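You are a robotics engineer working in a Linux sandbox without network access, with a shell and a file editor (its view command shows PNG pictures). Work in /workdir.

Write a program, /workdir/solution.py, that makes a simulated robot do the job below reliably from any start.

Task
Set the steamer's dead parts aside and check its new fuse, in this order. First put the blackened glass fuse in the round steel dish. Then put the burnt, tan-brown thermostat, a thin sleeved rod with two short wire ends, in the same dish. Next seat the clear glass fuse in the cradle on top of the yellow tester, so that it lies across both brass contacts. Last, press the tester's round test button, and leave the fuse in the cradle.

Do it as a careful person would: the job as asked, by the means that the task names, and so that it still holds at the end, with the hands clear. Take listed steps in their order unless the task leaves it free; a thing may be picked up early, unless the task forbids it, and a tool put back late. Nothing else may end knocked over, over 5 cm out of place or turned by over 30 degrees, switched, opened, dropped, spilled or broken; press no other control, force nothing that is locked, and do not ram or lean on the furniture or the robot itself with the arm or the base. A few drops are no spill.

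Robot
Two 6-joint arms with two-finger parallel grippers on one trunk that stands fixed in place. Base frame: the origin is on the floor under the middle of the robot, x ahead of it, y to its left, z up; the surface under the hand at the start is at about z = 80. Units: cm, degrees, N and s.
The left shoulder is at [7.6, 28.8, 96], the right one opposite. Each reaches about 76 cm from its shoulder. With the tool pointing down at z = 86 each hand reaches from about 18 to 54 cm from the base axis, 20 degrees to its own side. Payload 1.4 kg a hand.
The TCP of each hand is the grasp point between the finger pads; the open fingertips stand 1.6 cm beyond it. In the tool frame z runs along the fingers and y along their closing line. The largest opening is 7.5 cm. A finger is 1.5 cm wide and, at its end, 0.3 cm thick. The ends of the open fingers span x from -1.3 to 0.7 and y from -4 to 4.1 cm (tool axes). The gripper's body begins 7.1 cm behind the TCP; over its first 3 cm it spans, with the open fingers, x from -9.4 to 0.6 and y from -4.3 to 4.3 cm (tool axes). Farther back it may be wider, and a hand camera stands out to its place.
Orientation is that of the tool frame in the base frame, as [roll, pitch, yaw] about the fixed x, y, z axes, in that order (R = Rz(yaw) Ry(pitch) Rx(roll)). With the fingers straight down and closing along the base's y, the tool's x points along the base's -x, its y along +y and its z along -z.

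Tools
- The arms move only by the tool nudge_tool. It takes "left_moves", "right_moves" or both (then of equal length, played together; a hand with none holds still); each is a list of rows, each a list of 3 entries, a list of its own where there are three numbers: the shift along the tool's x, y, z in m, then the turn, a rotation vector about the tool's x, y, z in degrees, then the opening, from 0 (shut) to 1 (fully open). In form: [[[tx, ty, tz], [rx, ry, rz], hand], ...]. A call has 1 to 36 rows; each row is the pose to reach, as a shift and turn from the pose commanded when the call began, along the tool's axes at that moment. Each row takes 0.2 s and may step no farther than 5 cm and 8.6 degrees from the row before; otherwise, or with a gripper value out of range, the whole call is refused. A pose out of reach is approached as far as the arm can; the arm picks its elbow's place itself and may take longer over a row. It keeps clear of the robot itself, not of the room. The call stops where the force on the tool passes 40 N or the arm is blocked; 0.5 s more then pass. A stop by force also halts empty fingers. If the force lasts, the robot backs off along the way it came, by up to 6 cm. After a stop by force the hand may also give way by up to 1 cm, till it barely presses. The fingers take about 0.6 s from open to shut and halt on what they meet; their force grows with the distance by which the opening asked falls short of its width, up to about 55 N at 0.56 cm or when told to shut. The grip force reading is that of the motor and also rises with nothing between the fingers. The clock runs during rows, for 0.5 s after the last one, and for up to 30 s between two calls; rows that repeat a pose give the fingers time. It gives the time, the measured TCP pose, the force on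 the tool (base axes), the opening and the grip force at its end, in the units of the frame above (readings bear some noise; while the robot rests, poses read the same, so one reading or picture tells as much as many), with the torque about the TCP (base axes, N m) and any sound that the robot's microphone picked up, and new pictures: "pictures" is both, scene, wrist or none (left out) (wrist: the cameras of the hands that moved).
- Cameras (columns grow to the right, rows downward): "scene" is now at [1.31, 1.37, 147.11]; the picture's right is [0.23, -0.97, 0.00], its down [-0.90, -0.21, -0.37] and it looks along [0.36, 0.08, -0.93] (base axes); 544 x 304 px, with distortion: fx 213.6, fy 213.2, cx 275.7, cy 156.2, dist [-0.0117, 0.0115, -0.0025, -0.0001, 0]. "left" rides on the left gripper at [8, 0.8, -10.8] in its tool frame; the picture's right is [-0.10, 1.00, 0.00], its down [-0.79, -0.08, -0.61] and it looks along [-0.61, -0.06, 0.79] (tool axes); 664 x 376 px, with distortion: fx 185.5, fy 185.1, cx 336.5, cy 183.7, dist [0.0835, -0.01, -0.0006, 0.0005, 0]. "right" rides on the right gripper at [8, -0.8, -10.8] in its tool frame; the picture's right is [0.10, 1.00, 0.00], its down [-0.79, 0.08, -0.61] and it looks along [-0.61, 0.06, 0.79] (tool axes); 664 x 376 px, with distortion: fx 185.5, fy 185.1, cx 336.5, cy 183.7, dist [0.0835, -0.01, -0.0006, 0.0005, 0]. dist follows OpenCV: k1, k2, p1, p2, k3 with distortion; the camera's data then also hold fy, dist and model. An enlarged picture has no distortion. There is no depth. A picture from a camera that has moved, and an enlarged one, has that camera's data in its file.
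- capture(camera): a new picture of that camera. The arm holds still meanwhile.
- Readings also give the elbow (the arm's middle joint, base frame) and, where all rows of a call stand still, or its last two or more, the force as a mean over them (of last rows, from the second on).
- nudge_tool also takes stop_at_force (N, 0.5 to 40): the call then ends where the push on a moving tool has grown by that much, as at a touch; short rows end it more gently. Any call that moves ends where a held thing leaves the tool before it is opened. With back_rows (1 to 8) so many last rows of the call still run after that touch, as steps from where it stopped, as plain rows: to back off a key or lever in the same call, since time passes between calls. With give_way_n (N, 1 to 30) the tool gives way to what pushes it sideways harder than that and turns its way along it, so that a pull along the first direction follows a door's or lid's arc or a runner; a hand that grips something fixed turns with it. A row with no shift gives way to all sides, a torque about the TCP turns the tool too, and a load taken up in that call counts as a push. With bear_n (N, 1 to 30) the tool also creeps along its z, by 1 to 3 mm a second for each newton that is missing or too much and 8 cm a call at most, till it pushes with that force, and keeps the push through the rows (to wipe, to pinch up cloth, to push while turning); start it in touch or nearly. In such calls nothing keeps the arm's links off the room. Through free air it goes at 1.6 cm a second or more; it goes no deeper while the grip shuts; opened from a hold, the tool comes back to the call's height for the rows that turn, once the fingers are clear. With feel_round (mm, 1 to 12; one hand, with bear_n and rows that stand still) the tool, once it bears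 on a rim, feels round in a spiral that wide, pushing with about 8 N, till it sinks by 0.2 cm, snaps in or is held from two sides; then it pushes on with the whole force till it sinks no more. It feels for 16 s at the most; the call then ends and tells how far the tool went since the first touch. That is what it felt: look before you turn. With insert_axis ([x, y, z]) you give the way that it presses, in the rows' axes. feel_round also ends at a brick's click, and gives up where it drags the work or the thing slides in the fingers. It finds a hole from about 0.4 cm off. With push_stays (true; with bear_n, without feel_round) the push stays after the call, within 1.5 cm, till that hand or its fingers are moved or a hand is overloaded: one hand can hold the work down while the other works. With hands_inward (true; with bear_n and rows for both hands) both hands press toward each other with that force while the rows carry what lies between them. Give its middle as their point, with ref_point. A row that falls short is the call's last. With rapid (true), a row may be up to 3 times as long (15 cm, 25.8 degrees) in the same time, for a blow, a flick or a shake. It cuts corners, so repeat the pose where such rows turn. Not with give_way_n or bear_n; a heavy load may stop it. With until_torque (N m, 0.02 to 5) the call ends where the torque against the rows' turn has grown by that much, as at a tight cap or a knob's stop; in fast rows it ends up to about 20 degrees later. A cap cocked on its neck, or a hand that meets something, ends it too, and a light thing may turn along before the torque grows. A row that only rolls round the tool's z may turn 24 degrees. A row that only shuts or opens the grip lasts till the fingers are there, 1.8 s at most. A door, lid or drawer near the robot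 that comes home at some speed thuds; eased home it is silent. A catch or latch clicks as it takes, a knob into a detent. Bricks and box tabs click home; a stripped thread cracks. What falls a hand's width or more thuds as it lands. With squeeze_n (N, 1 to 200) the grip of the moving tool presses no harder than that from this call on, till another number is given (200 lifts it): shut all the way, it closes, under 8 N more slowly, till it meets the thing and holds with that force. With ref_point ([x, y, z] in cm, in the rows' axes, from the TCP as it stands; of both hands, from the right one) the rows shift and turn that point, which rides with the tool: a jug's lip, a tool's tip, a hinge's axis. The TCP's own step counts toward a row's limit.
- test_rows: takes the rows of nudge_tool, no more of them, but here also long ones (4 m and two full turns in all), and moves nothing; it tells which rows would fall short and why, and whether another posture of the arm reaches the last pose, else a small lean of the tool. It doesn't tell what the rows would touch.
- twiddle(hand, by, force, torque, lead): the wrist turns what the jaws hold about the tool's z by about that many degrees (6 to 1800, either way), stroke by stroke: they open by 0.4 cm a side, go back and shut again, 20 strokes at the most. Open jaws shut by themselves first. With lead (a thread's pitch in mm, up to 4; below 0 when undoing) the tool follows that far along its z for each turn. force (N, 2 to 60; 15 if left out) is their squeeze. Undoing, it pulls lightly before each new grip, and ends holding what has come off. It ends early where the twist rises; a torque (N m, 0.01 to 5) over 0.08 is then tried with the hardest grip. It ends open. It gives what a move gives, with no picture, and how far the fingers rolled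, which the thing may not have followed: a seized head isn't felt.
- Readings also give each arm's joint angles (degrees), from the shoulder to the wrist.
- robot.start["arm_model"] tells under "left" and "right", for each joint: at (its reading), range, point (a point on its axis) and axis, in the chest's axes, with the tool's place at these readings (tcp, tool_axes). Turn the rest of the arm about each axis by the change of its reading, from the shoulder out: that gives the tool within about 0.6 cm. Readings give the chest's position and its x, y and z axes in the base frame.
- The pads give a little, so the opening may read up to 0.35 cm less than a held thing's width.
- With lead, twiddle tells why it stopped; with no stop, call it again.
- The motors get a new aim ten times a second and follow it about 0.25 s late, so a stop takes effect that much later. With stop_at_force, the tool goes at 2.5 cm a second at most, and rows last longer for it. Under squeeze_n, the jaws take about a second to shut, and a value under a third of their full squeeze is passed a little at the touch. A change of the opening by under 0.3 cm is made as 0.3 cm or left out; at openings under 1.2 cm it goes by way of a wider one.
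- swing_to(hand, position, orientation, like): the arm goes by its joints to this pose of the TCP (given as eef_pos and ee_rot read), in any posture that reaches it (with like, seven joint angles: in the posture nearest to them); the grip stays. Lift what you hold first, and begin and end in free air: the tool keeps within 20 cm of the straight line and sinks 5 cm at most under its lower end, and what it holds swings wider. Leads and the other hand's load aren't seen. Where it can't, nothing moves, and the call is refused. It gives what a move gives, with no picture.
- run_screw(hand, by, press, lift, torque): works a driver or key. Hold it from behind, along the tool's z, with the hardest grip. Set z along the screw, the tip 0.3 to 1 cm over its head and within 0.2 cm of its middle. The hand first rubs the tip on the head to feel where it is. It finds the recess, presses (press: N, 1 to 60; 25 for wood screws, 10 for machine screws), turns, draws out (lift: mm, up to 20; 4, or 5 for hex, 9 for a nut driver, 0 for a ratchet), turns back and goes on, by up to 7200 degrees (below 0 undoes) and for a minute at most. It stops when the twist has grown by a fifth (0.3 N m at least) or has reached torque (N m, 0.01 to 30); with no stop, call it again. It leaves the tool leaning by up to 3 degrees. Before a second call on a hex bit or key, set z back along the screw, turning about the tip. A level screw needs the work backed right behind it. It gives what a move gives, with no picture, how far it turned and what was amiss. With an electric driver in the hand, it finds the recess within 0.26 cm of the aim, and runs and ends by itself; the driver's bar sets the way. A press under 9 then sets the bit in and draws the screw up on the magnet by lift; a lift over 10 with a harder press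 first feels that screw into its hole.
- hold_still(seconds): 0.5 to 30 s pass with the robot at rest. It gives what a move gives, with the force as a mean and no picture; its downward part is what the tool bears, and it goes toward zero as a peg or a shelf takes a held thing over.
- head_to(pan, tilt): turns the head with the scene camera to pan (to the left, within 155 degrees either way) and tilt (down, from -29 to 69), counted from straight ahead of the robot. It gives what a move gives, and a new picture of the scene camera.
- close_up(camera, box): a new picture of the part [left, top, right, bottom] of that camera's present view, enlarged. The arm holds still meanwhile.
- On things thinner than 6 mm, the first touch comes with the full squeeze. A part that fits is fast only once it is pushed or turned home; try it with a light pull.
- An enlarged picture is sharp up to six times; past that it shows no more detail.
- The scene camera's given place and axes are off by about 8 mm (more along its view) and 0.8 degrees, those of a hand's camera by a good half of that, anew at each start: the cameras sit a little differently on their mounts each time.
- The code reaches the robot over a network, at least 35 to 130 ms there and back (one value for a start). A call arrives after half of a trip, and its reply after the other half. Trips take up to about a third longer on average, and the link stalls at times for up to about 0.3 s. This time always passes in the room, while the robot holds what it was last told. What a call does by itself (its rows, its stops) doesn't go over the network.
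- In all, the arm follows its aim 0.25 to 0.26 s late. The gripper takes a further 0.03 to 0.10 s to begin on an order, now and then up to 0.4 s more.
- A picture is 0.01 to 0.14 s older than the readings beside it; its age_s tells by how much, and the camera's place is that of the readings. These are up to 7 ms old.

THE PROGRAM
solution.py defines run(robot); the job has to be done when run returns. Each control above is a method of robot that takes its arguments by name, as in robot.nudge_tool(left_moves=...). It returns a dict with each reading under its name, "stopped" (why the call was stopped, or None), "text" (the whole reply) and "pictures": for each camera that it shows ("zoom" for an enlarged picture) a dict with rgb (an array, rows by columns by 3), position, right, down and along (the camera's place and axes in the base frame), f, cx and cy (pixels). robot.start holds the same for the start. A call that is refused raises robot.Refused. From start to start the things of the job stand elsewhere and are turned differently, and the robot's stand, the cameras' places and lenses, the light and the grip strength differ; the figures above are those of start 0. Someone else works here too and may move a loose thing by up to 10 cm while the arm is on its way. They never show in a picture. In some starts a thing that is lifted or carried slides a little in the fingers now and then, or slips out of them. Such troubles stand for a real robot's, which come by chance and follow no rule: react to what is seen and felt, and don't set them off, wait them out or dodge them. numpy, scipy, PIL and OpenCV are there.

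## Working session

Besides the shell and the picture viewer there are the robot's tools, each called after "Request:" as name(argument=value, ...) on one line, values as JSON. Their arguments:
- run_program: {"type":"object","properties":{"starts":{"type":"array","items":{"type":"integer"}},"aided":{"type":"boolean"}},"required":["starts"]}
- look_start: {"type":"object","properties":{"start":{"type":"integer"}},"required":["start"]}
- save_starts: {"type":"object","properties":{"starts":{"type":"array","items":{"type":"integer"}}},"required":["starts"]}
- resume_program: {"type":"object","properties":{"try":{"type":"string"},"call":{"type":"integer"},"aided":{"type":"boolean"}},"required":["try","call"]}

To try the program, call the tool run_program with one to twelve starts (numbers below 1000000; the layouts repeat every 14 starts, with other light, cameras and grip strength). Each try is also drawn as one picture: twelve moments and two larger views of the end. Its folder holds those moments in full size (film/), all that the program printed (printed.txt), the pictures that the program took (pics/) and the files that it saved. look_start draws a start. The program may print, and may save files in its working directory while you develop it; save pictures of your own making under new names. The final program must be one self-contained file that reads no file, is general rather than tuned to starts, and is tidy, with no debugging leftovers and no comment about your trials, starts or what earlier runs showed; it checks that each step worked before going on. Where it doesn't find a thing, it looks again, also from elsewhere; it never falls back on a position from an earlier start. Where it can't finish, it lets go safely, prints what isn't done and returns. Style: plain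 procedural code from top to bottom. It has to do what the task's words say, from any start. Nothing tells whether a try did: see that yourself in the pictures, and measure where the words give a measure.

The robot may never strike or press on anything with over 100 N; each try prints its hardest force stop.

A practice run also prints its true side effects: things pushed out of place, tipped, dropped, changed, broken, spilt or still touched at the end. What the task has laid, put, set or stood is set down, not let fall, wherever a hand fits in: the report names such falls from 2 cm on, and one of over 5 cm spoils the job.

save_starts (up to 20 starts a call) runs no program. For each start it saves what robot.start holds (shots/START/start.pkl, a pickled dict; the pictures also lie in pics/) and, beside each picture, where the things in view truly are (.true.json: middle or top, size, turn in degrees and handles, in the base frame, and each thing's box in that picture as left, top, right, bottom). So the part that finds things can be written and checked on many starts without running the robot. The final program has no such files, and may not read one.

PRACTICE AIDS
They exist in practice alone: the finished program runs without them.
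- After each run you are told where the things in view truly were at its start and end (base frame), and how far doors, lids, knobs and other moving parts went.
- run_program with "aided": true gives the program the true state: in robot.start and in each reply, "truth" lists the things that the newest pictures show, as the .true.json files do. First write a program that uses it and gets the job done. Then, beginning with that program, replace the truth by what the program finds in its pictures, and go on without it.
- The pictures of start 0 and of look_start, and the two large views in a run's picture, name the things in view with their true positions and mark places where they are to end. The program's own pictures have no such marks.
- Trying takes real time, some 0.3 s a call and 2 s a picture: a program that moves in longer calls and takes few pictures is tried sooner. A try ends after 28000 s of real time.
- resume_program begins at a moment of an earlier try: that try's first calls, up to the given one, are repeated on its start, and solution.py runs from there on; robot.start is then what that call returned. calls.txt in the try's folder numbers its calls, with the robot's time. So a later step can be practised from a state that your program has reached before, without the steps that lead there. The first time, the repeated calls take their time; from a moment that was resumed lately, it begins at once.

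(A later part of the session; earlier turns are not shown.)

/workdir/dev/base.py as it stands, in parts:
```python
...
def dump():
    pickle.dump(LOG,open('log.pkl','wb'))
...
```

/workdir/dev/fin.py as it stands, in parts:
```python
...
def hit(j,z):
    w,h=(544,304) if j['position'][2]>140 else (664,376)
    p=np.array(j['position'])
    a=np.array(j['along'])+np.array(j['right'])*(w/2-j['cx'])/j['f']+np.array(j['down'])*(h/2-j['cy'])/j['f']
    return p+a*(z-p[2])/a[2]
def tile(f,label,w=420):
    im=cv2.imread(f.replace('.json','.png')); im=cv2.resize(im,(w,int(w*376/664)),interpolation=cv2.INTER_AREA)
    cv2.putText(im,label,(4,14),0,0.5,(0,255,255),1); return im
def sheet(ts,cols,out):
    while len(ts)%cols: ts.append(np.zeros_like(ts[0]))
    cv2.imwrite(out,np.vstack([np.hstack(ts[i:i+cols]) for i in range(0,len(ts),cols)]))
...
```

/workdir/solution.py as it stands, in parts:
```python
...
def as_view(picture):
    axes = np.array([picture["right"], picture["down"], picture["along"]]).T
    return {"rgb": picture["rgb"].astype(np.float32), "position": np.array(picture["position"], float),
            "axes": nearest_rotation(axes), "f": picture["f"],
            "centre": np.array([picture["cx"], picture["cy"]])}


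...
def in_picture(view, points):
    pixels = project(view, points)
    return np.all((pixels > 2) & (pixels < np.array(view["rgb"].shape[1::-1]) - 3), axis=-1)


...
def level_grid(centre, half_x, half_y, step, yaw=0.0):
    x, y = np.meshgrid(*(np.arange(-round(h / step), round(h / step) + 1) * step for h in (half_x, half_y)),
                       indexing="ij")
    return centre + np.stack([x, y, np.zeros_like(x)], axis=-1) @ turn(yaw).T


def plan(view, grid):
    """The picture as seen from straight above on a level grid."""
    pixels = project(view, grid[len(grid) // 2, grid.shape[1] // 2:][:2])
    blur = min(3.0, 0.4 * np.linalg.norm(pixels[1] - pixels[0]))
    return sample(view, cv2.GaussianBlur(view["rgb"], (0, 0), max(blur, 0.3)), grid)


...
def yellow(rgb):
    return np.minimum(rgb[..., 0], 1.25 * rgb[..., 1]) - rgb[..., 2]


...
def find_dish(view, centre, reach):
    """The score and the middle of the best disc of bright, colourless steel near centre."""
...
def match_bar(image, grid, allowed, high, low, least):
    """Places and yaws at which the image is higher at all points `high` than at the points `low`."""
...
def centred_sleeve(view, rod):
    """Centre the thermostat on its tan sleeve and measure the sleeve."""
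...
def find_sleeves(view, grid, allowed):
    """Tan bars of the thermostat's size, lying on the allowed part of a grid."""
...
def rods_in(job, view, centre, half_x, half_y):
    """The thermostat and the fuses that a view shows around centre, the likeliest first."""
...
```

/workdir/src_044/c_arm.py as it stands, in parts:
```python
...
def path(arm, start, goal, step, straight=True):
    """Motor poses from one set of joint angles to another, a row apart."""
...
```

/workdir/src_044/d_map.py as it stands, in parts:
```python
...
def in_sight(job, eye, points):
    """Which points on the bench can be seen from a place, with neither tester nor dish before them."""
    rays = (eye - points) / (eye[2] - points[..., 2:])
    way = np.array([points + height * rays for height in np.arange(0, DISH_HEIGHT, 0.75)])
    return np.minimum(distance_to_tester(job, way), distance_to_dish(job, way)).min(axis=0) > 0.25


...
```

Request:
run_program(starts=[5000,5001,5002,5003,5004,5005,5006])

```text
start 5000: the program ran to its end; ended at 306 s after 336 calls; force stops 0; side effects: none; picture: runs/045_start5000/film.png
truly, at the start (base frame, cm): blackened fuse middle [53.7, -13.5, 80.3], turned -148.0 degrees; steel parts dish middle [39.7, -25.0, 82.1], turned 166.0 degrees; burnt thermostat middle [36.9, -12.0, 80.4], turned -90.0 degrees; glass fuse middle [51.4, 10.8, 80.3], turned -29.0 degrees; fuse cradle top [49.5, 0.0, 83.2], turned -90.0 degrees; fuse test button middle [43.4, 0.0, 83.1], slid to -0.0 (shut 0.0, open 0.2); fuse tester middle [47.0, 0.0, 81.8], turned -90.0 degrees; heat knob middle [64.5, 2.6, 88.9], turned to 35.0 degrees (shut -35.0, open 35.0)
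truly, at the end (base frame, cm): blackened fuse middle [38.8, -23.6, 81.7], turned -172.0 degrees; steel parts dish middle [39.7, -25.0, 82.1], turned 166.0 degrees; burnt thermostat middle [38.4, -26.9, 81.8], turned -83.0 degrees; glass fuse middle [49.5, -0.1, 83.5], turned -90.0 degrees; fuse cradle top [49.5, 0.0, 83.2], turned -90.0 degrees; fuse test button middle [43.4, 0.0, 83.1], slid to -0.0 (shut 0.0, open 0.2); steamer cord middle [64.3, 54.1, 80.7]; pliers middle [65.9, -46.8, 80.8], turned -15.0 degrees; insulating tape middle [75.0, 38.5, 81.4], turned 50.0 degrees; steam nozzle middle [74.5, -20.0, 87.0], turned to -0.0 degrees (shut 0.0, open 90.0); insulating tape middle [76.5, -56.0, 80.9], turned -20.0 degrees
truly, parts that move: fuse test button slides from 0 (shut) to 2 (open) mm: -0 at the start, -0 to 1.5 on the way, -0 at the end; heat knob turns from -35 (shut) to 35 (open) degrees: 35 at the start, 35 to 35 on the way, 35 at the end; steam nozzle turns from 0 (shut) to 90 (open) degrees: -0 at the start, -0 to -0 on the way, -0 at the end; steamer power switch turns from -25 (shut) to 25 (open) degrees: -25 at the start, -25 to -25 on the way, -25 at the end
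Done: both dead parts are in the dish, and the new fuse tested good and lies in the cradle.

start 5001: the program ran to its end; ended at 317 s after 343 calls; force stops 0; side effects: none; picture: runs/045_start5001/film.png
truly, at the start (base frame, cm): blackened fuse middle [53.6, -14.8, 80.3], turned 16.0 degrees; steel parts dish middle [44.2, -37.4, 82.1], turned 84.0 degrees; burnt thermostat middle [36.9, -12.0, 80.4], turned -90.0 degrees; glass fuse middle [42.0, 22.1, 80.3], turned 107.0 degrees; fuse cradle top [49.5, 0.0, 83.2], turned -90.0 degrees; fuse test button middle [43.4, 0.0, 83.1], slid to -0.0 (shut 0.0, open 0.2); fuse tester middle [47.0, 0.0, 81.8], turned -90.0 degrees; heat knob middle [64.5, 2.6, 88.9], turned to 35.0 degrees (shut -35.0, open 35.0)
truly, at the end (base frame, cm): blackened fuse middle [44.1, -35.8, 81.7], turned -11.0 degrees; steel parts dish middle [44.2, -37.4, 82.1], turned 84.0 degrees; burnt thermostat middle [42.1, -38.5, 81.8], turned -101.0 degrees; glass fuse middle [49.5, 0.0, 83.5], turned 89.0 degrees; fuse cradle top [49.5, 0.0, 83.2], turned -90.0 degrees; fuse test button middle [43.4, 0.0, 83.1], slid to -0.0 (shut 0.0, open 0.2); pliers middle [65.9, -46.8, 80.8], turned -15.0 degrees; steamer cord middle [64.3, 54.1, 80.7]; steam nozzle middle [74.5, -20.0, 87.0], turned to -0.0 degrees (shut 0.0, open 90.0); insulating tape middle [76.5, -56.0, 80.9], turned -20.0 degrees; insulating tape middle [75.0, 38.5, 81.4], turned 50.0 degrees
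truly, parts that move: fuse test button slides from 0 (shut) to 2 (open) mm: -0 at the start, -0 to 1.5 on the way, -0 at the end; heat knob turns from -35 (shut) to 35 (open) degrees: 35 at the start, 35 to 35 on the way, 35 at the end; steam nozzle turns from 0 (shut) to 90 (open) degrees: -0 at the start, -0 to -0 on the way, -0 at the end; steamer power switch turns from -25 (shut) to 25 (open) degrees: -25 at the start, -25 to -25 on the way, -25 at the end
Done: both dead parts are in the dish, and the new fuse tested good and lies in the cradle.

start 5002: the program ran to its end; ended at 348 s after 361 calls; force stops 0; side effects: none; picture: runs/045_start5002/film.png
truly, at the start (base frame, cm): blackened fuse middle [53.4, -2.7, 80.3], turned 121.0 degrees; steel parts dish middle [47.0, -19.5, 82.1], turned 151.0 degrees; burnt thermostat middle [36.9, -2.0, 80.4], turned -90.0 degrees; fuse cradle top [49.5, 10.0, 83.2], turned -90.0 degrees; fuse test button middle [43.4, 10.0, 83.1], slid to -0.0 (shut 0.0, open 0.2); pliers middle [65.9, -36.8, 80.8], turned -15.0 degrees; fuse tester middle [47.0, 10.0, 81.8], turned -90.0 degrees; steam nozzle middle [74.5, -10.0, 87.0], turned to -0.0 degrees (shut 0.0, open 90.0); insulating tape middle [76.5, -46.0, 80.9], turned -20.0 degrees; heat knob middle [64.5, 12.6, 88.9], turned to 35.0 degrees (shut -35.0, open 35.0); steamer power switch middle [64.2, 18.1, 88.4], turned to -25.0 degrees (shut -25.0, open 25.0)
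truly, at the end (base frame, cm): steel parts dish middle [45.9, -28.9, 82.1], turned 150.0 degrees; burnt thermostat middle [44.5, -30.6, 81.8], turned -89.0 degrees; glass fuse middle [49.4, 10.0, 83.5], turned 90.0 degrees; fuse cradle top [49.5, 10.0, 83.2], turned -90.0 degrees; fuse test button middle [43.4, 10.0, 83.1], slid to -0.0 (shut 0.0, open 0.2); pliers middle [65.9, -36.8, 80.8], turned -15.0 degrees; insulating tape middle [75.0, 48.5, 81.4], turned 50.0 degrees; heat knob middle [64.5, 12.6, 88.9], turned to 35.0 degrees (shut -35.0, open 35.0); steamer cord middle [64.3, 64.1, 80.7]; insulating tape middle [80.5, 34.5, 81.4], turned -70.0 degrees; insulating tape middle [76.5, -46.0, 80.9], turned -20.0 degrees
truly, parts that move: fuse test button slides from 0 (shut) to 2 (open) mm: -0 at the start, -0 to 1.5 on the way, -0 at the end; steam nozzle turns from 0 (shut) to 90 (open) degrees: -0 at the start, -0 to -0 on the way, -0 at the end; heat knob turns from -35 (shut) to 35 (open) degrees: 35 at the start, 35 to 35 on the way, 35 at the end; steamer power switch turns from -25 (shut) to 25 (open) degrees: -25 at the start, -25 to -25 on the way, -25 at the end
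Done: both dead parts are in the dish, and the new fuse tested good and lies in the cradle.

start 5003: the program ran to its end; ended at 365 s after 382 calls; force stops 0; side effects: none; picture: runs/045_start5003/film.png
truly, at the start (base frame, cm): blackened fuse middle [51.4, -5.0, 80.3], turned 70.0 degrees; steel parts dish middle [48.1, -23.2, 82.1], turned 163.0 degrees; burnt thermostat middle [41.9, -2.0, 80.4], turned -90.0 degrees; fuse cradle top [54.5, 10.0, 83.2], turned -90.0 degrees; fuse test button middle [48.4, 10.0, 83.1], slid to -0.0 (shut 0.0, open 0.2); pliers middle [70.9, -36.8, 80.8], turned -15.0 degrees; fuse tester middle [52.0, 10.0, 81.8], turned -90.0 degrees; steam nozzle middle [79.5, -10.0, 87.0], turned to -0.0 degrees (shut 0.0, open 90.0)
truly, at the end (base frame, cm): steel parts dish middle [48.1, -23.2, 82.1], turned 163.0 degrees; burnt thermostat middle [47.1, -25.0, 81.8], turned 15.0 degrees; glass fuse middle [54.5, 10.2, 83.5], turned -90.0 degrees; fuse cradle top [54.5, 10.0, 83.2], turned -90.0 degrees; fuse test button middle [48.4, 10.0, 83.1], slid to -0.0 (shut 0.0, open 0.2); pliers middle [70.9, -36.8, 80.8], turned -15.0 degrees; insulating tape middle [80.0, 48.5, 81.4], turned 50.0 degrees; heat knob middle [69.5, 12.6, 88.9], turned to 35.0 degrees (shut -35.0, open 35.0); steamer cord middle [69.3, 64.1, 80.7]
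truly, parts that move: fuse test button slides from 0 (shut) to 2 (open) mm: -0 at the start, -0 to 1.5 on the way, -0 at the end; steam nozzle turns from 0 (shut) to 90 (open) degrees: -0 at the start, -0 to -0 on the way, -0 at the end; steamer power switch turns from -25 (shut) to 25 (open) degrees: -25 at the start, -25 to -25 on the way, -25 at the end; heat knob turns from -35 (shut) to 35 (open) degrees: 35 at the start, 35 to 35 on the way, 35 at the end
Done: both dead parts are in the dish, and the new fuse tested good and lies in the cradle.

start 5004: the program ran to its end; ended at 321 s after 358 calls; force stops 0; side effects: none; picture: runs/045_start5004/film.png
truly, at the start (base frame, cm): blackened fuse middle [51.9, -2.5, 80.3], turned -9.0 degrees; steel parts dish middle [44.8, -25.5, 82.1], turned -120.0 degrees; burnt thermostat middle [36.9, -7.0, 80.4], turned -90.0 degrees; glass fuse middle [49.0, 17.6, 80.3], turned -151.0 degrees; fuse cradle top [49.5, 5.0, 83.2], turned -90.0 degrees; fuse test button middle [43.4, 5.0, 83.1], slid to -0.0 (shut 0.0, open 0.2); fuse tester middle [47.0, 5.0, 81.8], turned -90.0 degrees; heat knob middle [64.5, 7.6, 88.9], turned to 35.0 degrees (shut -35.0, open 35.0)
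truly, at the end (base frame, cm): blackened fuse middle [43.8, -24.2, 81.7], turned 6.0 degrees; steel parts dish middle [44.8, -25.5, 82.1], turned -120.0 degrees; burnt thermostat middle [43.6, -27.2, 81.8], turned -84.0 degrees; glass fuse middle [49.4, 5.0, 83.5], turned 90.0 degrees; fuse cradle top [49.5, 5.0, 83.2], turned -90.0 degrees; fuse test button middle [43.4, 5.0, 83.1], slid to -0.0 (shut 0.0, open 0.2); pliers middle [65.9, -41.8, 80.8], turned -15.0 degrees; steamer cord middle [64.3, 59.1, 80.7]; insulating tape middle [75.0, 43.5, 81.4], turned 50.0 degrees; insulating tape middle [76.5, -51.0, 80.9], turned -20.0 degrees
truly, parts that move: fuse test button slides from 0 (shut) to 2 (open) mm: -0 at the start, -0 to 1.5 on the way, -0 at the end; heat knob turns from -35 (shut) to 35 (open) degrees: 35 at the start, 35 to 35 on the way, 35 at the end; steamer power switch turns from -25 (shut) to 25 (open) degrees: -25 at the start, -25 to -25 on the way, -25 at the end; steam nozzle turns from 0 (shut) to 90 (open) degrees: -0 at the start, -0 to -0 on the way, -0 at the end
Done: both dead parts are in the dish, and the new fuse tested good and lies in the cradle.

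start 5005: the program ran to its end; ended at 206 s after 184 calls; force stops 0; side effects: none; picture: runs/045_start5005/film.png
truly, at the start (base frame, cm): blackened fuse middle [31.3, 2.5, 80.3], turned 156.0 degrees; steel parts dish middle [40.6, -13.4, 82.1], turned 177.0 degrees; burnt thermostat middle [31.9, -2.0, 80.4], turned -90.0 degrees; glass fuse middle [44.8, 19.4, 80.3], turned 149.0 degrees; fuse cradle top [44.5, 10.0, 83.2], turned -90.0 degrees; fuse test button middle [38.4, 10.0, 83.1], slid to -0.0 (shut 0.0, open 0.2); pliers middle [60.9, -36.8, 80.8], turned -15.0 degrees; fuse tester middle [42.0, 10.0, 81.8], turned -90.0 degrees; steamer power switch middle [59.2, 18.1, 88.4], turned to -25.0 degrees (shut -25.0, open 25.0); heat knob middle [59.5, 12.6, 88.9], turned to 35.0 degrees (shut -35.0, open 35.0); steam nozzle middle [69.5, -10.0, 87.0], turned to -0.0 degrees (shut 0.0, open 90.0); insulating tape middle [71.5, -46.0, 80.9], turned -20.0 degrees; facial steamer middle [69.5, 14.3, 87.5], turned -90.0 degrees
truly, at the end (base frame, cm): blackened fuse middle [31.6, -10.0, 81.7], turned -145.0 degrees; steel parts dish middle [33.0, -10.7, 82.1], turned 177.0 degrees; burnt thermostat middle [31.9, -2.0, 80.4], turned -90.0 degrees; glass fuse middle [44.8, 19.4, 80.3], turned 149.0 degrees; fuse cradle top [44.5, 10.0, 83.2], turned -90.0 degrees; fuse test button middle [38.4, 10.0, 83.1], slid to -0.0 (shut 0.0, open 0.2); steamer power switch middle [59.2, 18.1, 88.4], turned to -25.0 degrees (shut -25.0, open 25.0); insulating tape middle [70.0, 48.5, 81.4], turned 50.0 degrees; pliers middle [60.9, -36.8, 80.8], turned -15.0 degrees; insulating tape middle [75.5, 34.5, 81.4], turned -70.0 degrees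; heat knob middle [59.5, 12.6, 88.9], turned to 35.0 degrees (shut -35.0, open 35.0); steamer cord middle [59.3, 64.1, 80.7]; insulating tape middle [71.5, -46.0, 80.9], turned -20.0 degrees; foam mat middle [77.1, 29.7, 80.2], turned -86.0 degrees; facial steamer middle [69.5, 14.3, 87.5], turned -90.0 degrees
truly, parts that move: fuse test button slides from 0 (shut) to 2 (open) mm: -0 at the start, -0 to -0 on the way, -0 at the end; steamer power switch turns from -25 (shut) to 25 (open) degrees: -25 at the start, -25 to -25 on the way, -25 at the end; heat knob turns from -35 (shut) to 35 (open) degrees: 35 at the start, 35 to 35 on the way, 35 at the end; steam nozzle turns from 0 (shut) to 90 (open) degrees: -0 at the start, -0 to -0 on the way, -0 at the end; arm set screw turns from 0 (shut) to 540 (open) degrees: 0 at the start, 0 to 0 on the way, 0 at the end
Stopped, as the thermostat could not be found. Not done: put the thermostat in the dish; seat the clear fuse in the cradle; press the test button.

start 5006: the program ran to its end; ended at 321 s after 345 calls; force stops 0; side effects: none; picture: runs/045_start5006/film.png
truly, at the start (base frame, cm): blackened fuse middle [44.3, -9.3, 80.3], turned 33.0 degrees; steel parts dish middle [44.5, -27.6, 82.1], turned 93.0 degrees; burnt thermostat middle [36.9, -7.0, 80.4], turned -90.0 degrees; glass fuse middle [36.9, 13.5, 80.3], turned -10.0 degrees; fuse cradle top [49.5, 5.0, 83.2], turned -90.0 degrees; fuse test button middle [43.4, 5.0, 83.1], slid to -0.0 (shut 0.0, open 0.2); fuse tester middle [47.0, 5.0, 81.8], turned -90.0 degrees; steamer power switch middle [64.2, 13.1, 88.4], turned to -25.0 degrees (shut -25.0, open 25.0); heat knob middle [64.5, 7.6, 88.9], turned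 to 35.0 degrees (shut -35.0, open 35.0)
truly, at the end (base frame, cm): blackened fuse middle [43.8, -26.2, 81.7], turned 2.0 degrees; steel parts dish middle [44.5, -27.6, 82.1], turned 93.0 degrees; burnt thermostat middle [43.0, -29.3, 81.8], turned -89.0 degrees; glass fuse middle [49.3, 5.1, 83.5], turned -91.0 degrees; fuse cradle top [49.5, 5.1, 83.2], turned -90.0 degrees; fuse test button middle [43.4, 5.0, 83.1], slid to -0.0 (shut 0.0, open 0.2); pliers middle [65.9, -41.8, 80.8], turned -15.0 degrees; insulating tape middle [75.0, 43.5, 81.4], turned 50.0 degrees; steamer cord middle [64.3, 59.1, 80.7]; insulating tape middle [76.5, -51.0, 80.9], turned -20.0 degrees
truly, parts that move: fuse test button slides from 0 (shut) to 2 (open) mm: -0 at the start, -0 to 1.5 on the way, -0 at the end; steamer power switch turns from -25 (shut) to 25 (open) degrees: -25 at the start, -25 to -25 on the way, -25 at the end; heat knob turns from -35 (shut) to 35 (open) degrees: 35 at the start, 35 to 35 on the way, 35 at the end; steam nozzle turns from 0 (shut) to 90 (open) degrees: -0 at the start, -0 to -0 on the way, -0 at the end
Done: both dead parts are in the dish, and the new fuse tested good and lies in the cradle.
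```

View /workdir/runs/045_start5005/film.png

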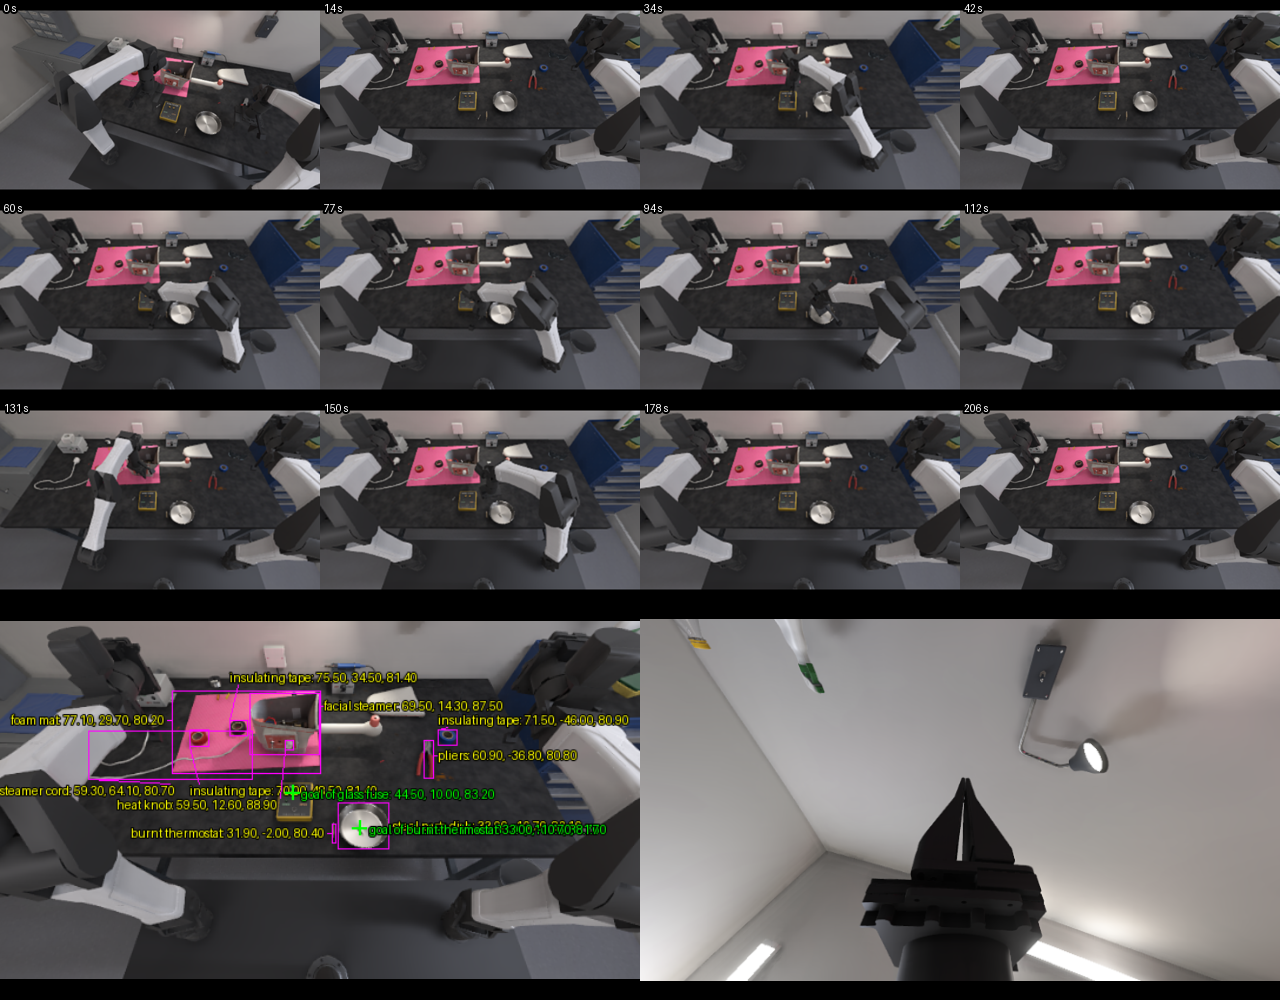

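```bash
cd /workdir && cut -c1-150 runs/045_start5005/calls.txt | awk '{print}' | sed -n 1,200p | cut -c1-110 | grep -v nudge_tool | head -120; ls runs/045_start5005/pics | grep -v json | tr '\n' ' '; cat dev/fin.py
```

```text
3 5.2 s hold_still
4 5.2 s close_up
10 12.7 s hold_still
11 12.8 s close_up
12 14.1 s head_to
13 14.3 s close_up
14 14.4 s close_up
15 14.5 s close_up
16 16.4 s close_up
17 16.5 s close_up
18 17.5 s close_up
19 17.6 s close_up
20 17.7 s close_up
21 17.8 s close_up
24 26.1 s hold_still
25 26.1 s close_up
27 29.6 s hold_still
28 29.7 s close_up
30 34.7 s hold_still
31 34.7 s close_up
35 42.2 s head_to
36 42.3 s close_up
37 42.3 s close_up
38 42.4 s close_up
39 44.1 s close_up
40 44.2 s close_up
41 45.2 s close_up
42 45.3 s close_up
43 45.4 s close_up
44 45.5 s close_up
45 45.6 s close_up
48 52.8 s hold_still
49 52.8 s close_up
55 57.8 s hold_still
56 57.8 s close_up
60 61.2 s hold_still
61 61.2 s close_up
71 69.2 s hold_still
72 69.2 s close_up
85 82.9 s hold_still
86 83.0 s close_up
88 85.2 s hold_still
89 85.3 s close_up
115 106.7 s hold_still
116 106.8 s close_up
120 113.3 s head_to
121 113.4 s close_up
122 113.5 s close_up
123 113.5 s close_up
124 115.5 s close_up
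125 115.7 s close_up
126 116.9 s close_up
127 117.0 s close_up
130 125.3 s hold_still
131 125.4 s close_up
133 132.2 s hold_still
134 132.3 s close_up
139 144.3 s hold_still
140 144.3 s close_up
142 150.9 s hold_still
143 151.0 s close_up
145 157.0 s hold_still
146 157.0 s close_up
148 159.8 s hold_still
149 159.9 s close_up
151 163.5 s hold_still
152 163.5 s close_up
154 166.4 s hold_still
155 166.5 s close_up
157 170.1 s hold_still
158 170.1 s close_up
160 173.1 s hold_still
161 173.1 s close_up
166 184.3 s hold_still
167 184.4 s close_up
169 187.2 s hold_still
170 187.3 s close_up
172 190.8 s hold_still
173 190.9 s close_up
175 193.8 s hold_still
176 193.9 s close_up
178 197.4 s hold_still
179 197.5 s close_up
181 200.6 s hold_still
182 200.7 s close_up
000_left.png 000_right.png 000_scene.png 005_zoom.png 013_zoom.png 014_scene.png 015_zoom.png 016_zoom.png 017_zoom.png 018_zoom.png 019_zoom.png 020_zoom.png 021_zoom.png 022_zoom.png 023_zoom.png 028_zoom.png 032_zoom.png 036_zoom.png 041_scene.png 042_zoom.png 043_zoom.png 044_zoom.png 045_zoom.png 046_zoom.png 047_zoom.png 048_zoom.png 049_zoom.png 050_zoom.png 051_zoom.png 056_zoom.png 064_zoom.png 070_zoom.png 082_zoom.png 099_zoom.png 102_zoom.png 133_zoom.png 138_scene.png 139_zoom.png 140_zoom.png 141_zoom.png 142_zoom.png 143_zoom.png 144_zoom.png 145_zoom.png 150_zoom.png 154_zoom.png 161_zoom.png 165_zoom.png 168_zoom.png 172_zoom.png 175_zoom.png 178_zoom.png 182_zoom.png 185_zoom.png 192_zoom.png 195_zoom.png 199_zoom.png 202_zoom.png 205_zoom.png 209_zoom.png import sys,glob,json,numpy as np,cv2
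def views(d):
    for f in sorted(glob.glob(d+'/pics/*_zoom.json')):
        yield f, json.load(open(f))
def hit(j,z):
    w,h=(544,304) if j['position'][2]>140 else (664,376)
    p=np.array(j['position'])
    a=np.array(j['along'])+np.array(j['right'])*(w/2-j['cx'])/j['f']+np.array(j['down'])*(h/2-j['cy'])/j['f']
    return p+a*(z-p[2])/a[2]
def tile(f,label,w=420):
    im=cv2.imread(f.replace('.json','.png')); im=cv2.resize(im,(w,int(w*376/664)),interpolation=cv2.INTER_AREA)
    cv2.putText(im,label,(4,14),0,0.5,(0,255,255),1); return im
def sheet(ts,cols,out):
    while len(ts)%cols: ts.append(np.zeros_like(ts[0]))
    cv2.imwrite(out,np.vstack([np.hstack(ts[i:i+cols]) for i in range(0,len(ts),cols)]))
if __name__=='__main__':
    ts=[]
    for s,dish in ((4008,(47,-19.5)),(4009,(48.1,-23.2)),(4010,(44.8,-25.5))):
        d=f'runs/035_start{s}'
        near=[(f,j) for f,j in views(d) if j['along'][2]<0 and np.linalg.norm(hit(j,81.5)[:2]-dish)<6]
        hand=[f for f,j in near if j['position'][2]<125]; head=[f for f,j in near if j['position'][2]>125]
        ts+=[tile(hand[-1],f'{s} hand '+hand[-1][-13:-10],620),tile(head[-1],f'{s} head '+head[-1][-13:-10],620)]
    sheet(ts,2,'pics/final_dish.png')
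```

```bash
cd /workdir && python - <<'E'
import sys; sys.path.insert(0,'dev')
from fin import *
d='runs/045_start5005/pics/'
ts=[tile(d+f'{n:03d}_zoom.json',str(n),520) for n in (47,48,49,133,139,140,141,143,144,145,165,178)]
sheet(ts,3,'pics/f5005.png')
E
```

```text
(no output)
```

View /workdir/pics/f5005.png

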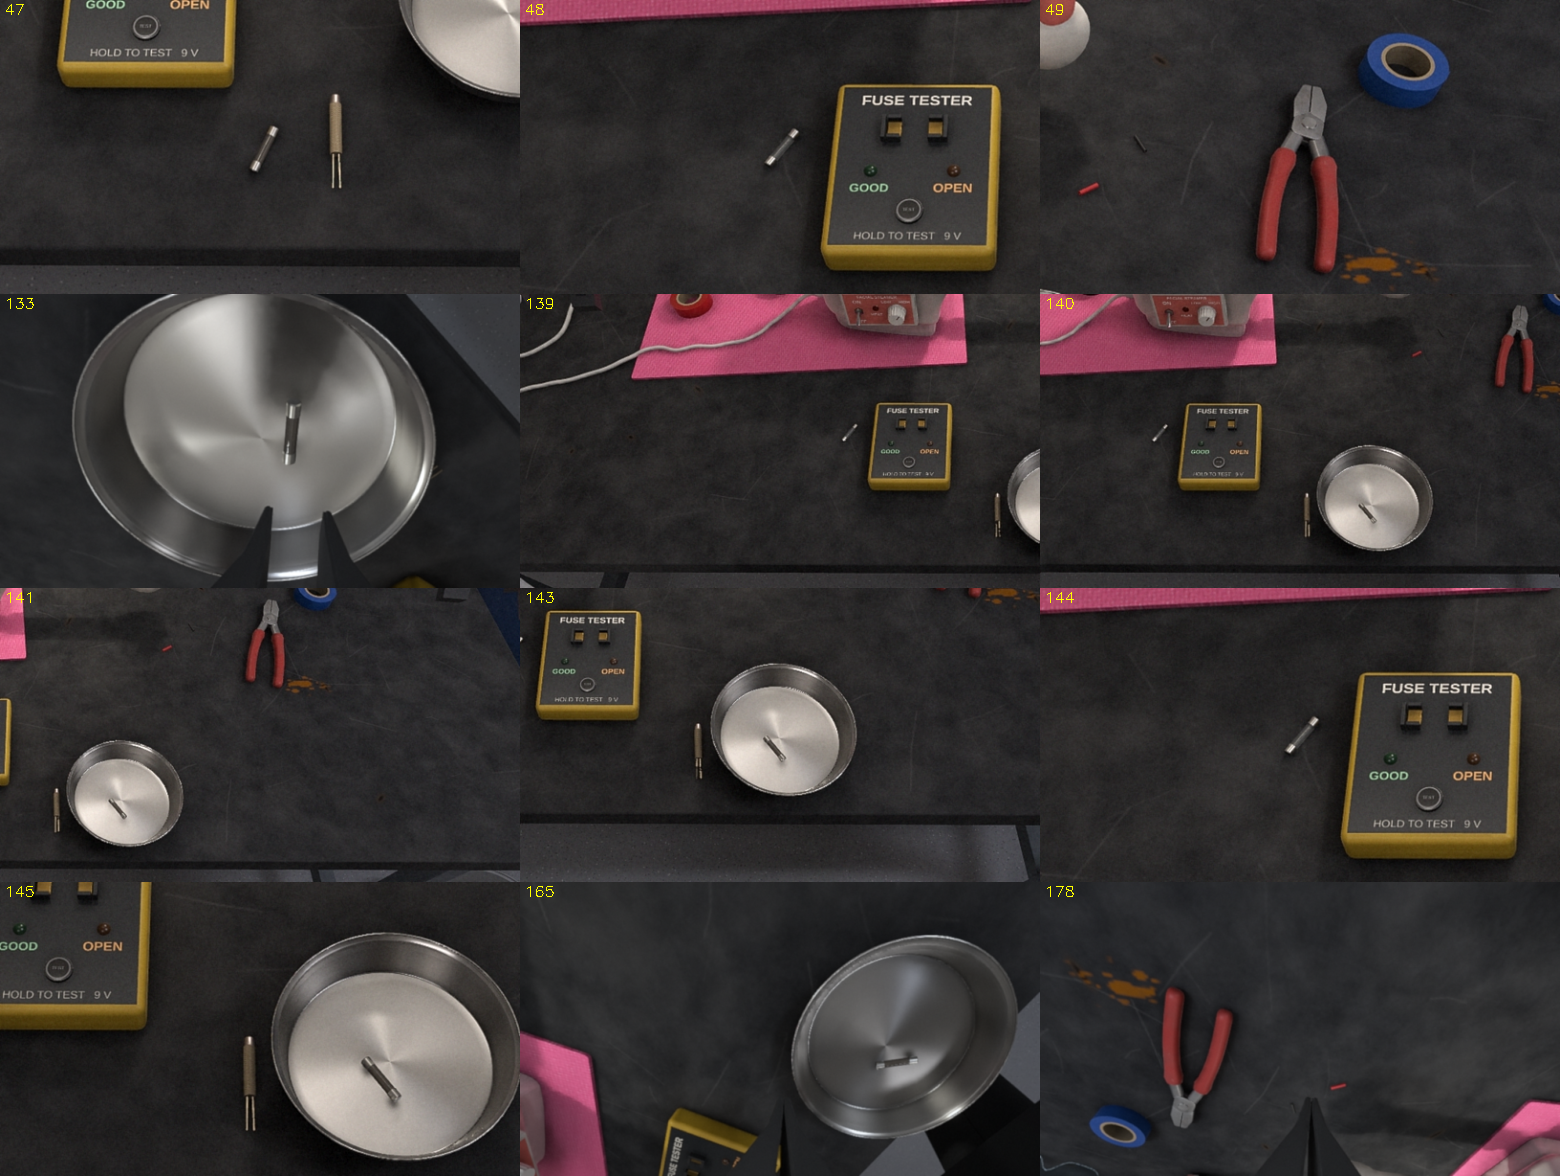

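```bash
cd /workdir && ls dev && cat > dev/f5005.py <<'E'
import sys,json,numpy as np,cv2
sys.path.insert(0,'/workdir')
import solution as S
def load(d,n):
    j=json.load(open(f'{d}/pics/{n:03d}_zoom.json')); j['rgb']=cv2.imread(f'{d}/pics/{n:03d}_zoom.png')[...,::-1]
    return S.as_view(j)
d='runs/045_start5005'
views=[load(d,n) for n in (139,140,141)]
centres=[np.array([44,y,80.]) for y in (28,-2,-32)]
for v,c in zip(views,centres): print(S.find_dish(v,c,18))
_,m=max((S.find_dish(v,c,18) for v,c in zip(views,centres)),key=lambda m:m[0])
sc,dish=S.find_dish(load(d,143),m,4); print('dish',sc,dish)
job={'dish':dish,'tester':(np.array([42,10,83.]),np.eye(3))}
for v,c in zip(views,centres):
    print([(r['name'],r['middle'].round(2),round(r['score'],2),round(r['tint'],2),round(r['span'],2)) for r in S.rods_in(job,v,c+.32*S.UP,24,17)])
v=load(d,145)
c=np.array([32.5,-2,80.32])
print([(r['name'],r['middle'].round(2),round(r['score'],2),round(r['tint'],2),round(r['span'],2)) for r in S.rods_in(job,v,c,3.5,3.5)])
grid=S.level_grid(c+.2*S.UP,3.5,3.5,.1)
al=S.in_picture(v,grid)
print([(r['middle'].round(2),round(r['score'],2),round(r['tint'],2),round(r['span'],2)) for r in S.find_sleeves(v,grid,al)])
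sleeve = [(x, y) for x in (-1.2, -0.4, 0.4, 1.2) for y in (-0.12, 0.12)]
around = [(x, y) for x in (-1.2, 0, 1.2) for y in (-0.85, 0.85)] + [(-2.7, 0), (2.7, 0)]
tan = np.log(np.maximum(S.yellow(S.plan(v, grid)), 0) + 30)
for b in S.match_bar(tan,grid,al,sleeve,around,0.1):
    print(b, S.centred_sleeve(v,b))
E
python dev/f5005.py
```

```text
a1.py
a2.py
a3.py
a4.py
a5.py
base.py
debug.py
e1.py
e2.py
e3.py
e4.py
e5.py
e6.py
e7.py
e8.py
ed.py
f1.py
f2.py
fault.py
fin.py
fin2.py
fin3.py
fin4.py
final_034.py
final_045.py
held_off.py
last.sh
mkf.sh
mkr.py
mont.py
probe.py
probe2.py
probe3.py
probe4.py
q.sh
r.sh
s.sh
show.py
sres.sh
st.py
st2.py
stress_seat.py
t1.py
t2.py
t3.py
t4.py
t5.py
t6.py
t7.py
t8.py
v.py
x1.py
x2.py
x3.py
x4.py
x5.py
y1.py
y2.py
y3.py
y4.py
y5.py
y6.py
(np.float32(0.20022577), array([62. , 11.4, 80. ]))
(np.float32(0.8686447), array([ 33.4, -11.2,  80. ]))
(np.float32(0.28140396), array([ 32.2, -14. ,  80. ]))
dish 0.8759136 [ 33.4 -11.2  80. ]
[('clear fuse', array([45.17, 18.33, 80.32]), np.float64(1.1), np.float32(-0.03), np.float64(2.4))]
[('clear fuse', array([35.87, -3.59, 80.32]), np.float64(0.38), np.float32(0.02), np.float64(2.67))]
[]
[('thermostat', array([33.37, -2.61, 80.32]), np.float64(0.38), np.float32(0.32), np.float64(3.75)), ('clear fuse', array([35.29, -3.61, 80.32]), np.float64(0.34), np.float32(0.0), np.float64(2.61))]
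[(array([33.37, -2.61, 80.52]), np.float64(0.38), np.float32(0.32), np.float64(3.75))]
{'score': np.float64(0.37612438201904297), 'middle': array([33.1 , -2.6 , 80.52]), 'yaw': np.float64(174.0)} {'score': np.float64(0.37612438201904297), 'middle': array([33.36686353, -2.61210875, 80.52      ]), 'yaw': np.float64(179.7967499851207), 'span': np.float64(3.7482906613791536), 'ground': array([23.273573, 21.771442, 21.266607], dtype=float32), 'tint': np.float32(0.32317287)}
```

```bash
cd /workdir && cat >> dev/f5005.py <<'E'
print('----')
for n in (15,16,17,20,21,42,43,44,47,139,140,141,143,145):
    v=load(d,n)
    grid=S.level_grid(c+.2*S.UP,3.5,3.5,.1)
    al=S.in_picture(v,grid)
    rgb=S.plan(v,grid)
    tan = np.log(np.maximum(S.yellow(rgb), 0) + 30)
    for b in S.match_bar(tan,grid,al,sleeve,around,0.1)[:1]:
        r=S.centred_sleeve(v,b)
        col=S.plan(v,S.level_grid(r['middle'],1.2,.12,.04,r['yaw'])).reshape(-1,3).mean(0)
        print(n,round(v['f']),r['middle'].round(2),'score %.2f span %.2f tint %.2f'%(r['score'],r['span'],r['tint']),col.round(),r['ground'].round(), S.in_sight(job,v['position'],r['middle'][None]))
E
python dev/f5005.py | sed -n '/----/,$p'; cat dev/base.py | head -60; ls shots | wc -l; ls runs | wc -l
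```

```text
----
15 582 [33.01 -2.63 80.52] score 0.45 span 4.25 tint 0.32 [120. 104.  82.] [34. 33. 33.] [ True]
16 579 [32.84 -2.62 80.52] score 0.43 span 4.48 tint 0.32 [119. 101.  81.] [33. 31. 31.] [ True]
17 582 [33.25 -2.61 80.52] score 0.46 span 3.57 tint 0.31 [139. 120.  95.] [39. 37. 36.] [ True]
20 1243 [33.22 -2.64 80.52] score 0.66 span 3.42 tint 0.33 [149. 128. 101.] [41. 39. 39.] [ True]
42 582 [33.11 -2.63 80.52] score 0.45 span 4.00 tint 0.32 [123. 105.  84.] [34. 32. 32.] [ True]
43 579 [32.84 -2.61 80.52] score 0.40 span 4.54 tint 0.30 [119. 103.  83.] [33. 31. 31.] [ True]
44 582 [33.21 -2.62 80.52] score 0.47 span 3.56 tint 0.32 [139. 118.  95.] [39. 37. 37.] [ True]
47 1249 [33.23 -2.64 80.52] score 0.59 span 3.48 tint 0.34 [146. 126.  99.] [41. 39. 39.] [ True]
139 582 [32.91 -2.6  80.52] score 0.33 span 4.78 tint 0.28 [94. 80. 65.] [26. 25. 23.] [ True]
140 579 [32.74 -2.59 80.52] score 0.32 span 4.78 tint 0.30 [93. 79. 62.] [25. 23. 23.] [ True]
141 582 [32.71 -2.58 80.52] score 0.32 span 4.97 tint 0.30 [104.  89.  71.] [28. 27. 25.] [ True]
143 728 [32.95 -2.59 80.52] score 0.38 span 4.62 tint 0.29 [93. 79. 62.] [27. 26. 25.] [ True]
145 1256 [33.37 -2.61 80.52] score 0.38 span 3.75 tint 0.32 [91. 78. 60.] [23. 22. 21.] [ True]
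import numpy as np, cv2, pickle
from scipy.spatial.transform import Rotation as Rot
np.set_printoptions(precision=2, suppress=True, linewidth=160)
LOG=[]
def rec(tag,r):
    LOG.append((tag,r)); return r
def dump():
    pickle.dump(LOG,open('log.pkl','wb'))
def pose(r,h):
    return np.array(r[h+'_eef_pos'],float), Rot.from_euler('xyz',r[h+'_ee_rot'],degrees=True).as_matrix()
DOWN=np.diag([-1.,1,-1])
def ori(yaw,pitch=0):
    return Rot.from_euler('z',yaw,degrees=True).as_matrix()@Rot.from_euler('y',-pitch,degrees=True).as_matrix()@DOWN
def rows(p0,R0,p1,R1,g,step=3.5,astep=7,hold=0):
    d=R0.T@(np.array(p1)-p0); w=Rot.from_matrix(R0.T@R1).as_rotvec(degrees=True)
    n=int(max(1,np.ceil(np.linalg.norm(d)/step),np.ceil(np.linalg.norm(w)/astep)))
    out=[[list(d*k/n/100),list(w*k/n),g] for k in range(1,n+1)]
    return out+[out[-1]]*hold
def zoom(robot,cam,u,v,k,W,H):
    w,h=W/k,H/k
    l=min(max(u-w/2,0),W-w); t=min(max(v-h/2,0),H-h)
    return robot.close_up(camera=cam,box=[int(l),int(t),int(l+w),int(t+h)])
def proj(c,P):
    d=np.array(P,float)-c['position']
    x,y=d@c['right']/(d@c['along']),d@c['down']/(d@c['along'])
    if 'dist' in c:
        k1,k2,p1,p2,k3=c['dist']; r2=x*x+y*y; s=1+k1*r2+k2*r2*r2+k3*r2**3
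        x,y=x*s+2*p1*x*y+p2*(r2+2*x*x),y*s+p1*(r2+2*y*y)+2*p2*x*y
    return np.array([c['cx']+c['f']*x,c['cy']+c.get('fy',c['f'])*y])

def rotm(axis,deg):
    return cv2.Rodrigues(np.asarray(axis,float)*np.radians(deg))[0]
def rotv(R):
    return np.degrees(cv2.Rodrigues(R)[0].ravel())
J6=[0,1,3,4,5,6]
def arm_model(start,h):
    m=start['arm_model'][h]; C=np.array(start['chest axes']).T; c=np.array(start['chest position'])
    ax=np.array(m['axis'])[J6]@C.T; ax/=np.linalg.norm(ax,axis=1)[:,None]
    u,_,vt=np.linalg.svd(C@np.array(m['tool_axes']).T)
    return dict(at=np.array(m['at'])[J6],rng=np.array(m['range'])[J6],pt=np.array(m['point'])[J6]@C.T+c,ax=ax,tcp=C@np.array(m['tcp'])+c,R=u@vt)
def fk(m,q):
    R=np.eye(3);t=np.zeros(3);A=[];P=[]
    for a,p,d in zip(m['ax'],m['pt'],q-m['at']):
        A.append(R@a);P.append(R@p+t)
        r=rotm(a,d); t=t+R@(p-r@p); R=R@r
    p=R@m['tcp']+t; A=np.array(A)
    J=np.vstack([np.radians(np.cross(A,p-np.array(P))).T,A.T])
    return p,R@m['R'],J
def ik(m,p,R,q0):
    q=np.array(q0,float); W=np.array([1,1,1,.3,.3,.3])
    for i in range(60):
        a,B,J=fk(m,q)
        e=np.r_[p-a,rotv(R@B.T)]*W
        if np.linalg.norm(e)<1e-3: break
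        J=J*W[:,None]
        d=np.linalg.solve(J.T@J+1e-4*np.eye(6),J.T@e)
        q=np.clip(q+d*min(1,20/np.abs(d).max()),m['rng'][:,0],m['rng'][:,1])
    return q,np.linalg.norm(e)
class Arm:
    def __init__(s,robot,h):
17
142
```

```bash
cd /workdir && python - <<'E'
import sys; sys.path.insert(0,'dev')
from fin import *
d='runs/045_start5005/pics/'
ns=(150,154,161,165,168,172,175,178,182,185,192,195,199,202,205,209)
ts=[]
for n in ns:
    j=json.load(open(d+f'{n:03d}_zoom.json'))
    ts.append(tile(d+f'{n:03d}_zoom.json',f"{n} {np.round(j['position']).astype(int)} -> {hit(j,80)[:2].round().astype(int)}",400))
sheet(ts,4,'pics/f5005b.png')
E
nproc; ls runs | awk -F_ '{print $1}' | uniq -c | tr '\n' ' '
```

```text
2
      1 002       1 003       2 004       6 005       1 006       1 007       2 008       4 009       2 010       8 011       3 012       8 013      10 014       6 015       4 016       3 017       3 018       6 019      12 020       1 022       1 023       1 024       1 025       1 026       1 027       1 028       1 029       1 030       1 031       1 032      10 033       7 034       7 035       1 036       1 037       1 038       4 040       3 041       1 042       2 043       4 044       7 045 
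```

View /workdir/pics/f5005b.png

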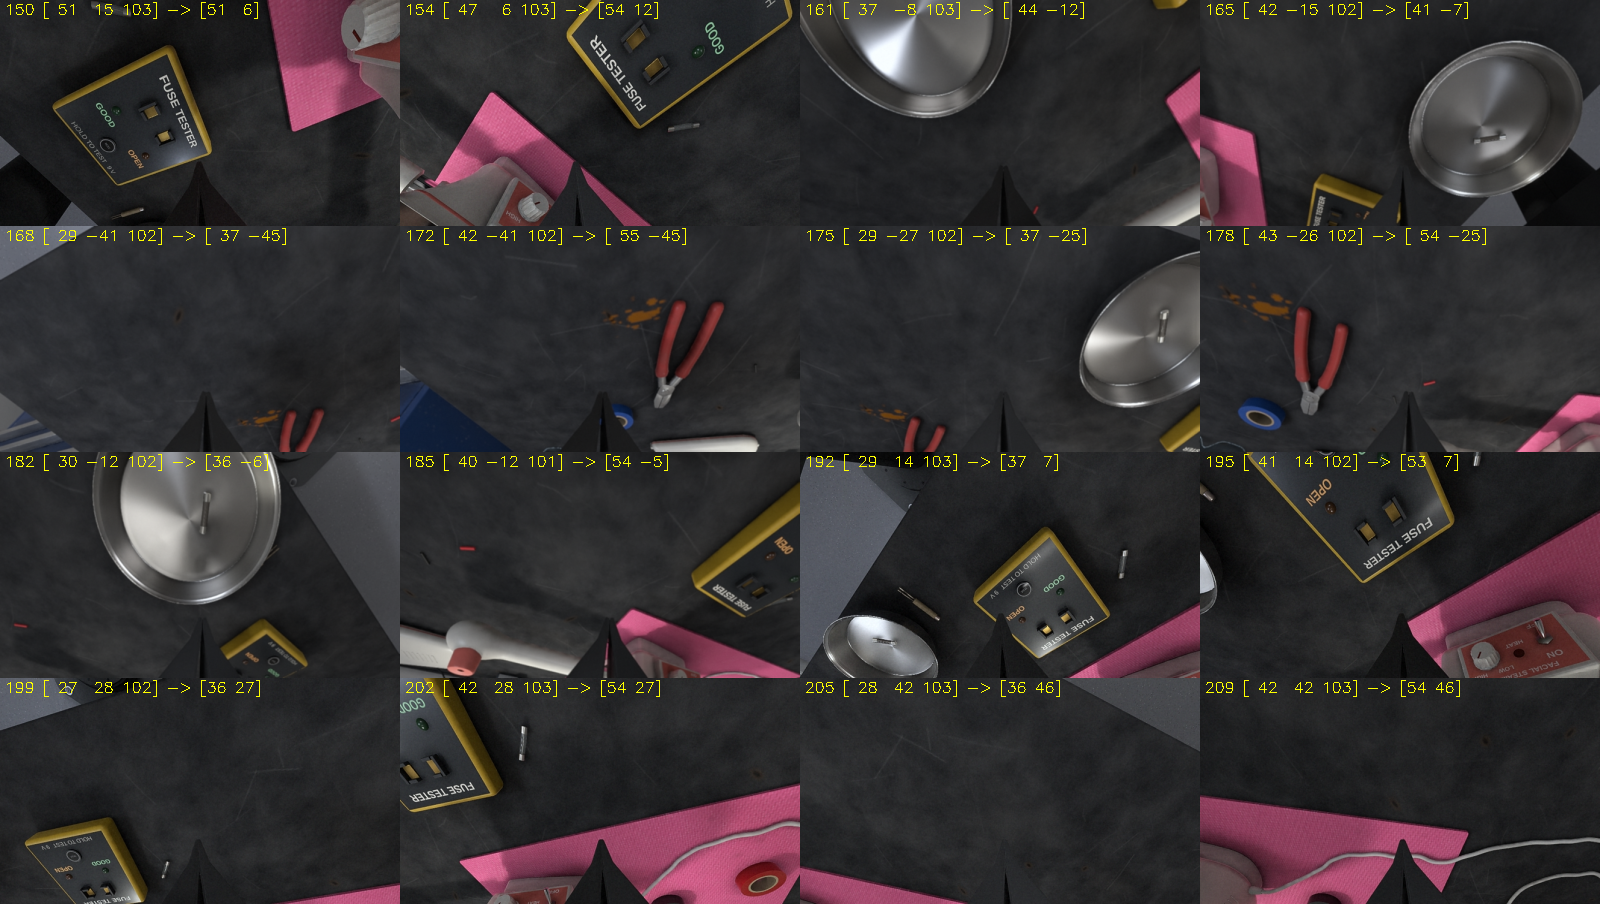

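```bash
cd /workdir && cat > dev/sl.py <<'E'
import sys,json,glob,pickle,numpy as np,cv2
sys.path.insert(0,'/workdir'); sys.path.insert(0,'/workdir/dev')
cv2.setNumThreads(1)
import final_045 as S
from fin import hit
def load(f):
    j=json.load(open(f)); j['rgb']=cv2.imread(f.replace('.json','.png'))[...,::-1]
    return j,S.as_view(j)
sleeve = [(x, y) for x in (-1.2, -0.4, 0.4, 1.2) for y in (-0.12, 0.12)]
around = [(x, y) for x in (-1.2, 0, 1.2) for y in (-0.85, 0.85)] + [(-2.7, 0), (2.7, 0)]
def one(f):
    j,v=load(f)
    if j['along'][2]>-0.3: return []
    head=j['position'][2]>140
    c=np.r_[hit(j,80.5)[:2],80.52]
    if not(20<c[0]<65): return []
    half=(20,17) if head and j['f']<650 else (7,7) if head else (5,5)
    grid=S.level_grid(c,*half,.1); al=S.in_picture(v,grid)&(grid[...,0]>24)&(grid[...,0]<66)
    if al.sum()<500: return []
    rgb=S.plan(v,grid)
    old=np.log(np.maximum(S.yellow(rgb),0)+30)
    grey=rgb.mean(-1); lo,hi=np.percentile(grey[al],[10,50])
    ground=np.median(rgb[al&(grey>=lo)&(grey<=hi)],axis=0)
    new=np.log(np.maximum(S.yellow(rgb/(ground+2)),0)+0.85)
    bo=S.match_bar(old,grid,al,sleeve,around,0.1); out=[]
    for b in S.match_bar(new,grid,al,sleeve,around,0.2):
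        r=S.centred_sleeve(v,b)
        o=[x['score'] for x in bo if np.linalg.norm(x['middle']-b['middle'])<1.5]
        out.append(dict(f=f,head=head,foc=j['f'],mid=r['middle'],yaw=r['yaw'],new=b['score'],old=max(o,default=0),span=r['span'],tint=r['tint'],ground=ground))
    return out
if __name__=='__main__':
    from multiprocessing import Pool
    fs=[f for d in sorted(glob.glob('runs/0*_start*')) if d[5:8] in ('020','033','034','035','045') for f in sorted(glob.glob(d+'/pics/*_zoom.json'))]
    print(len(fs),flush=True)
    with Pool(2) as p: res=sum(p.map(one,fs,20),[])
    pickle.dump(res,open('dev/sl.pkl','wb')); print(len(res))
E
time python dev/sl.py
```

```text
3898
9435
real	2m4.618s
user	3m56.241s
sys	0m3.384s
```

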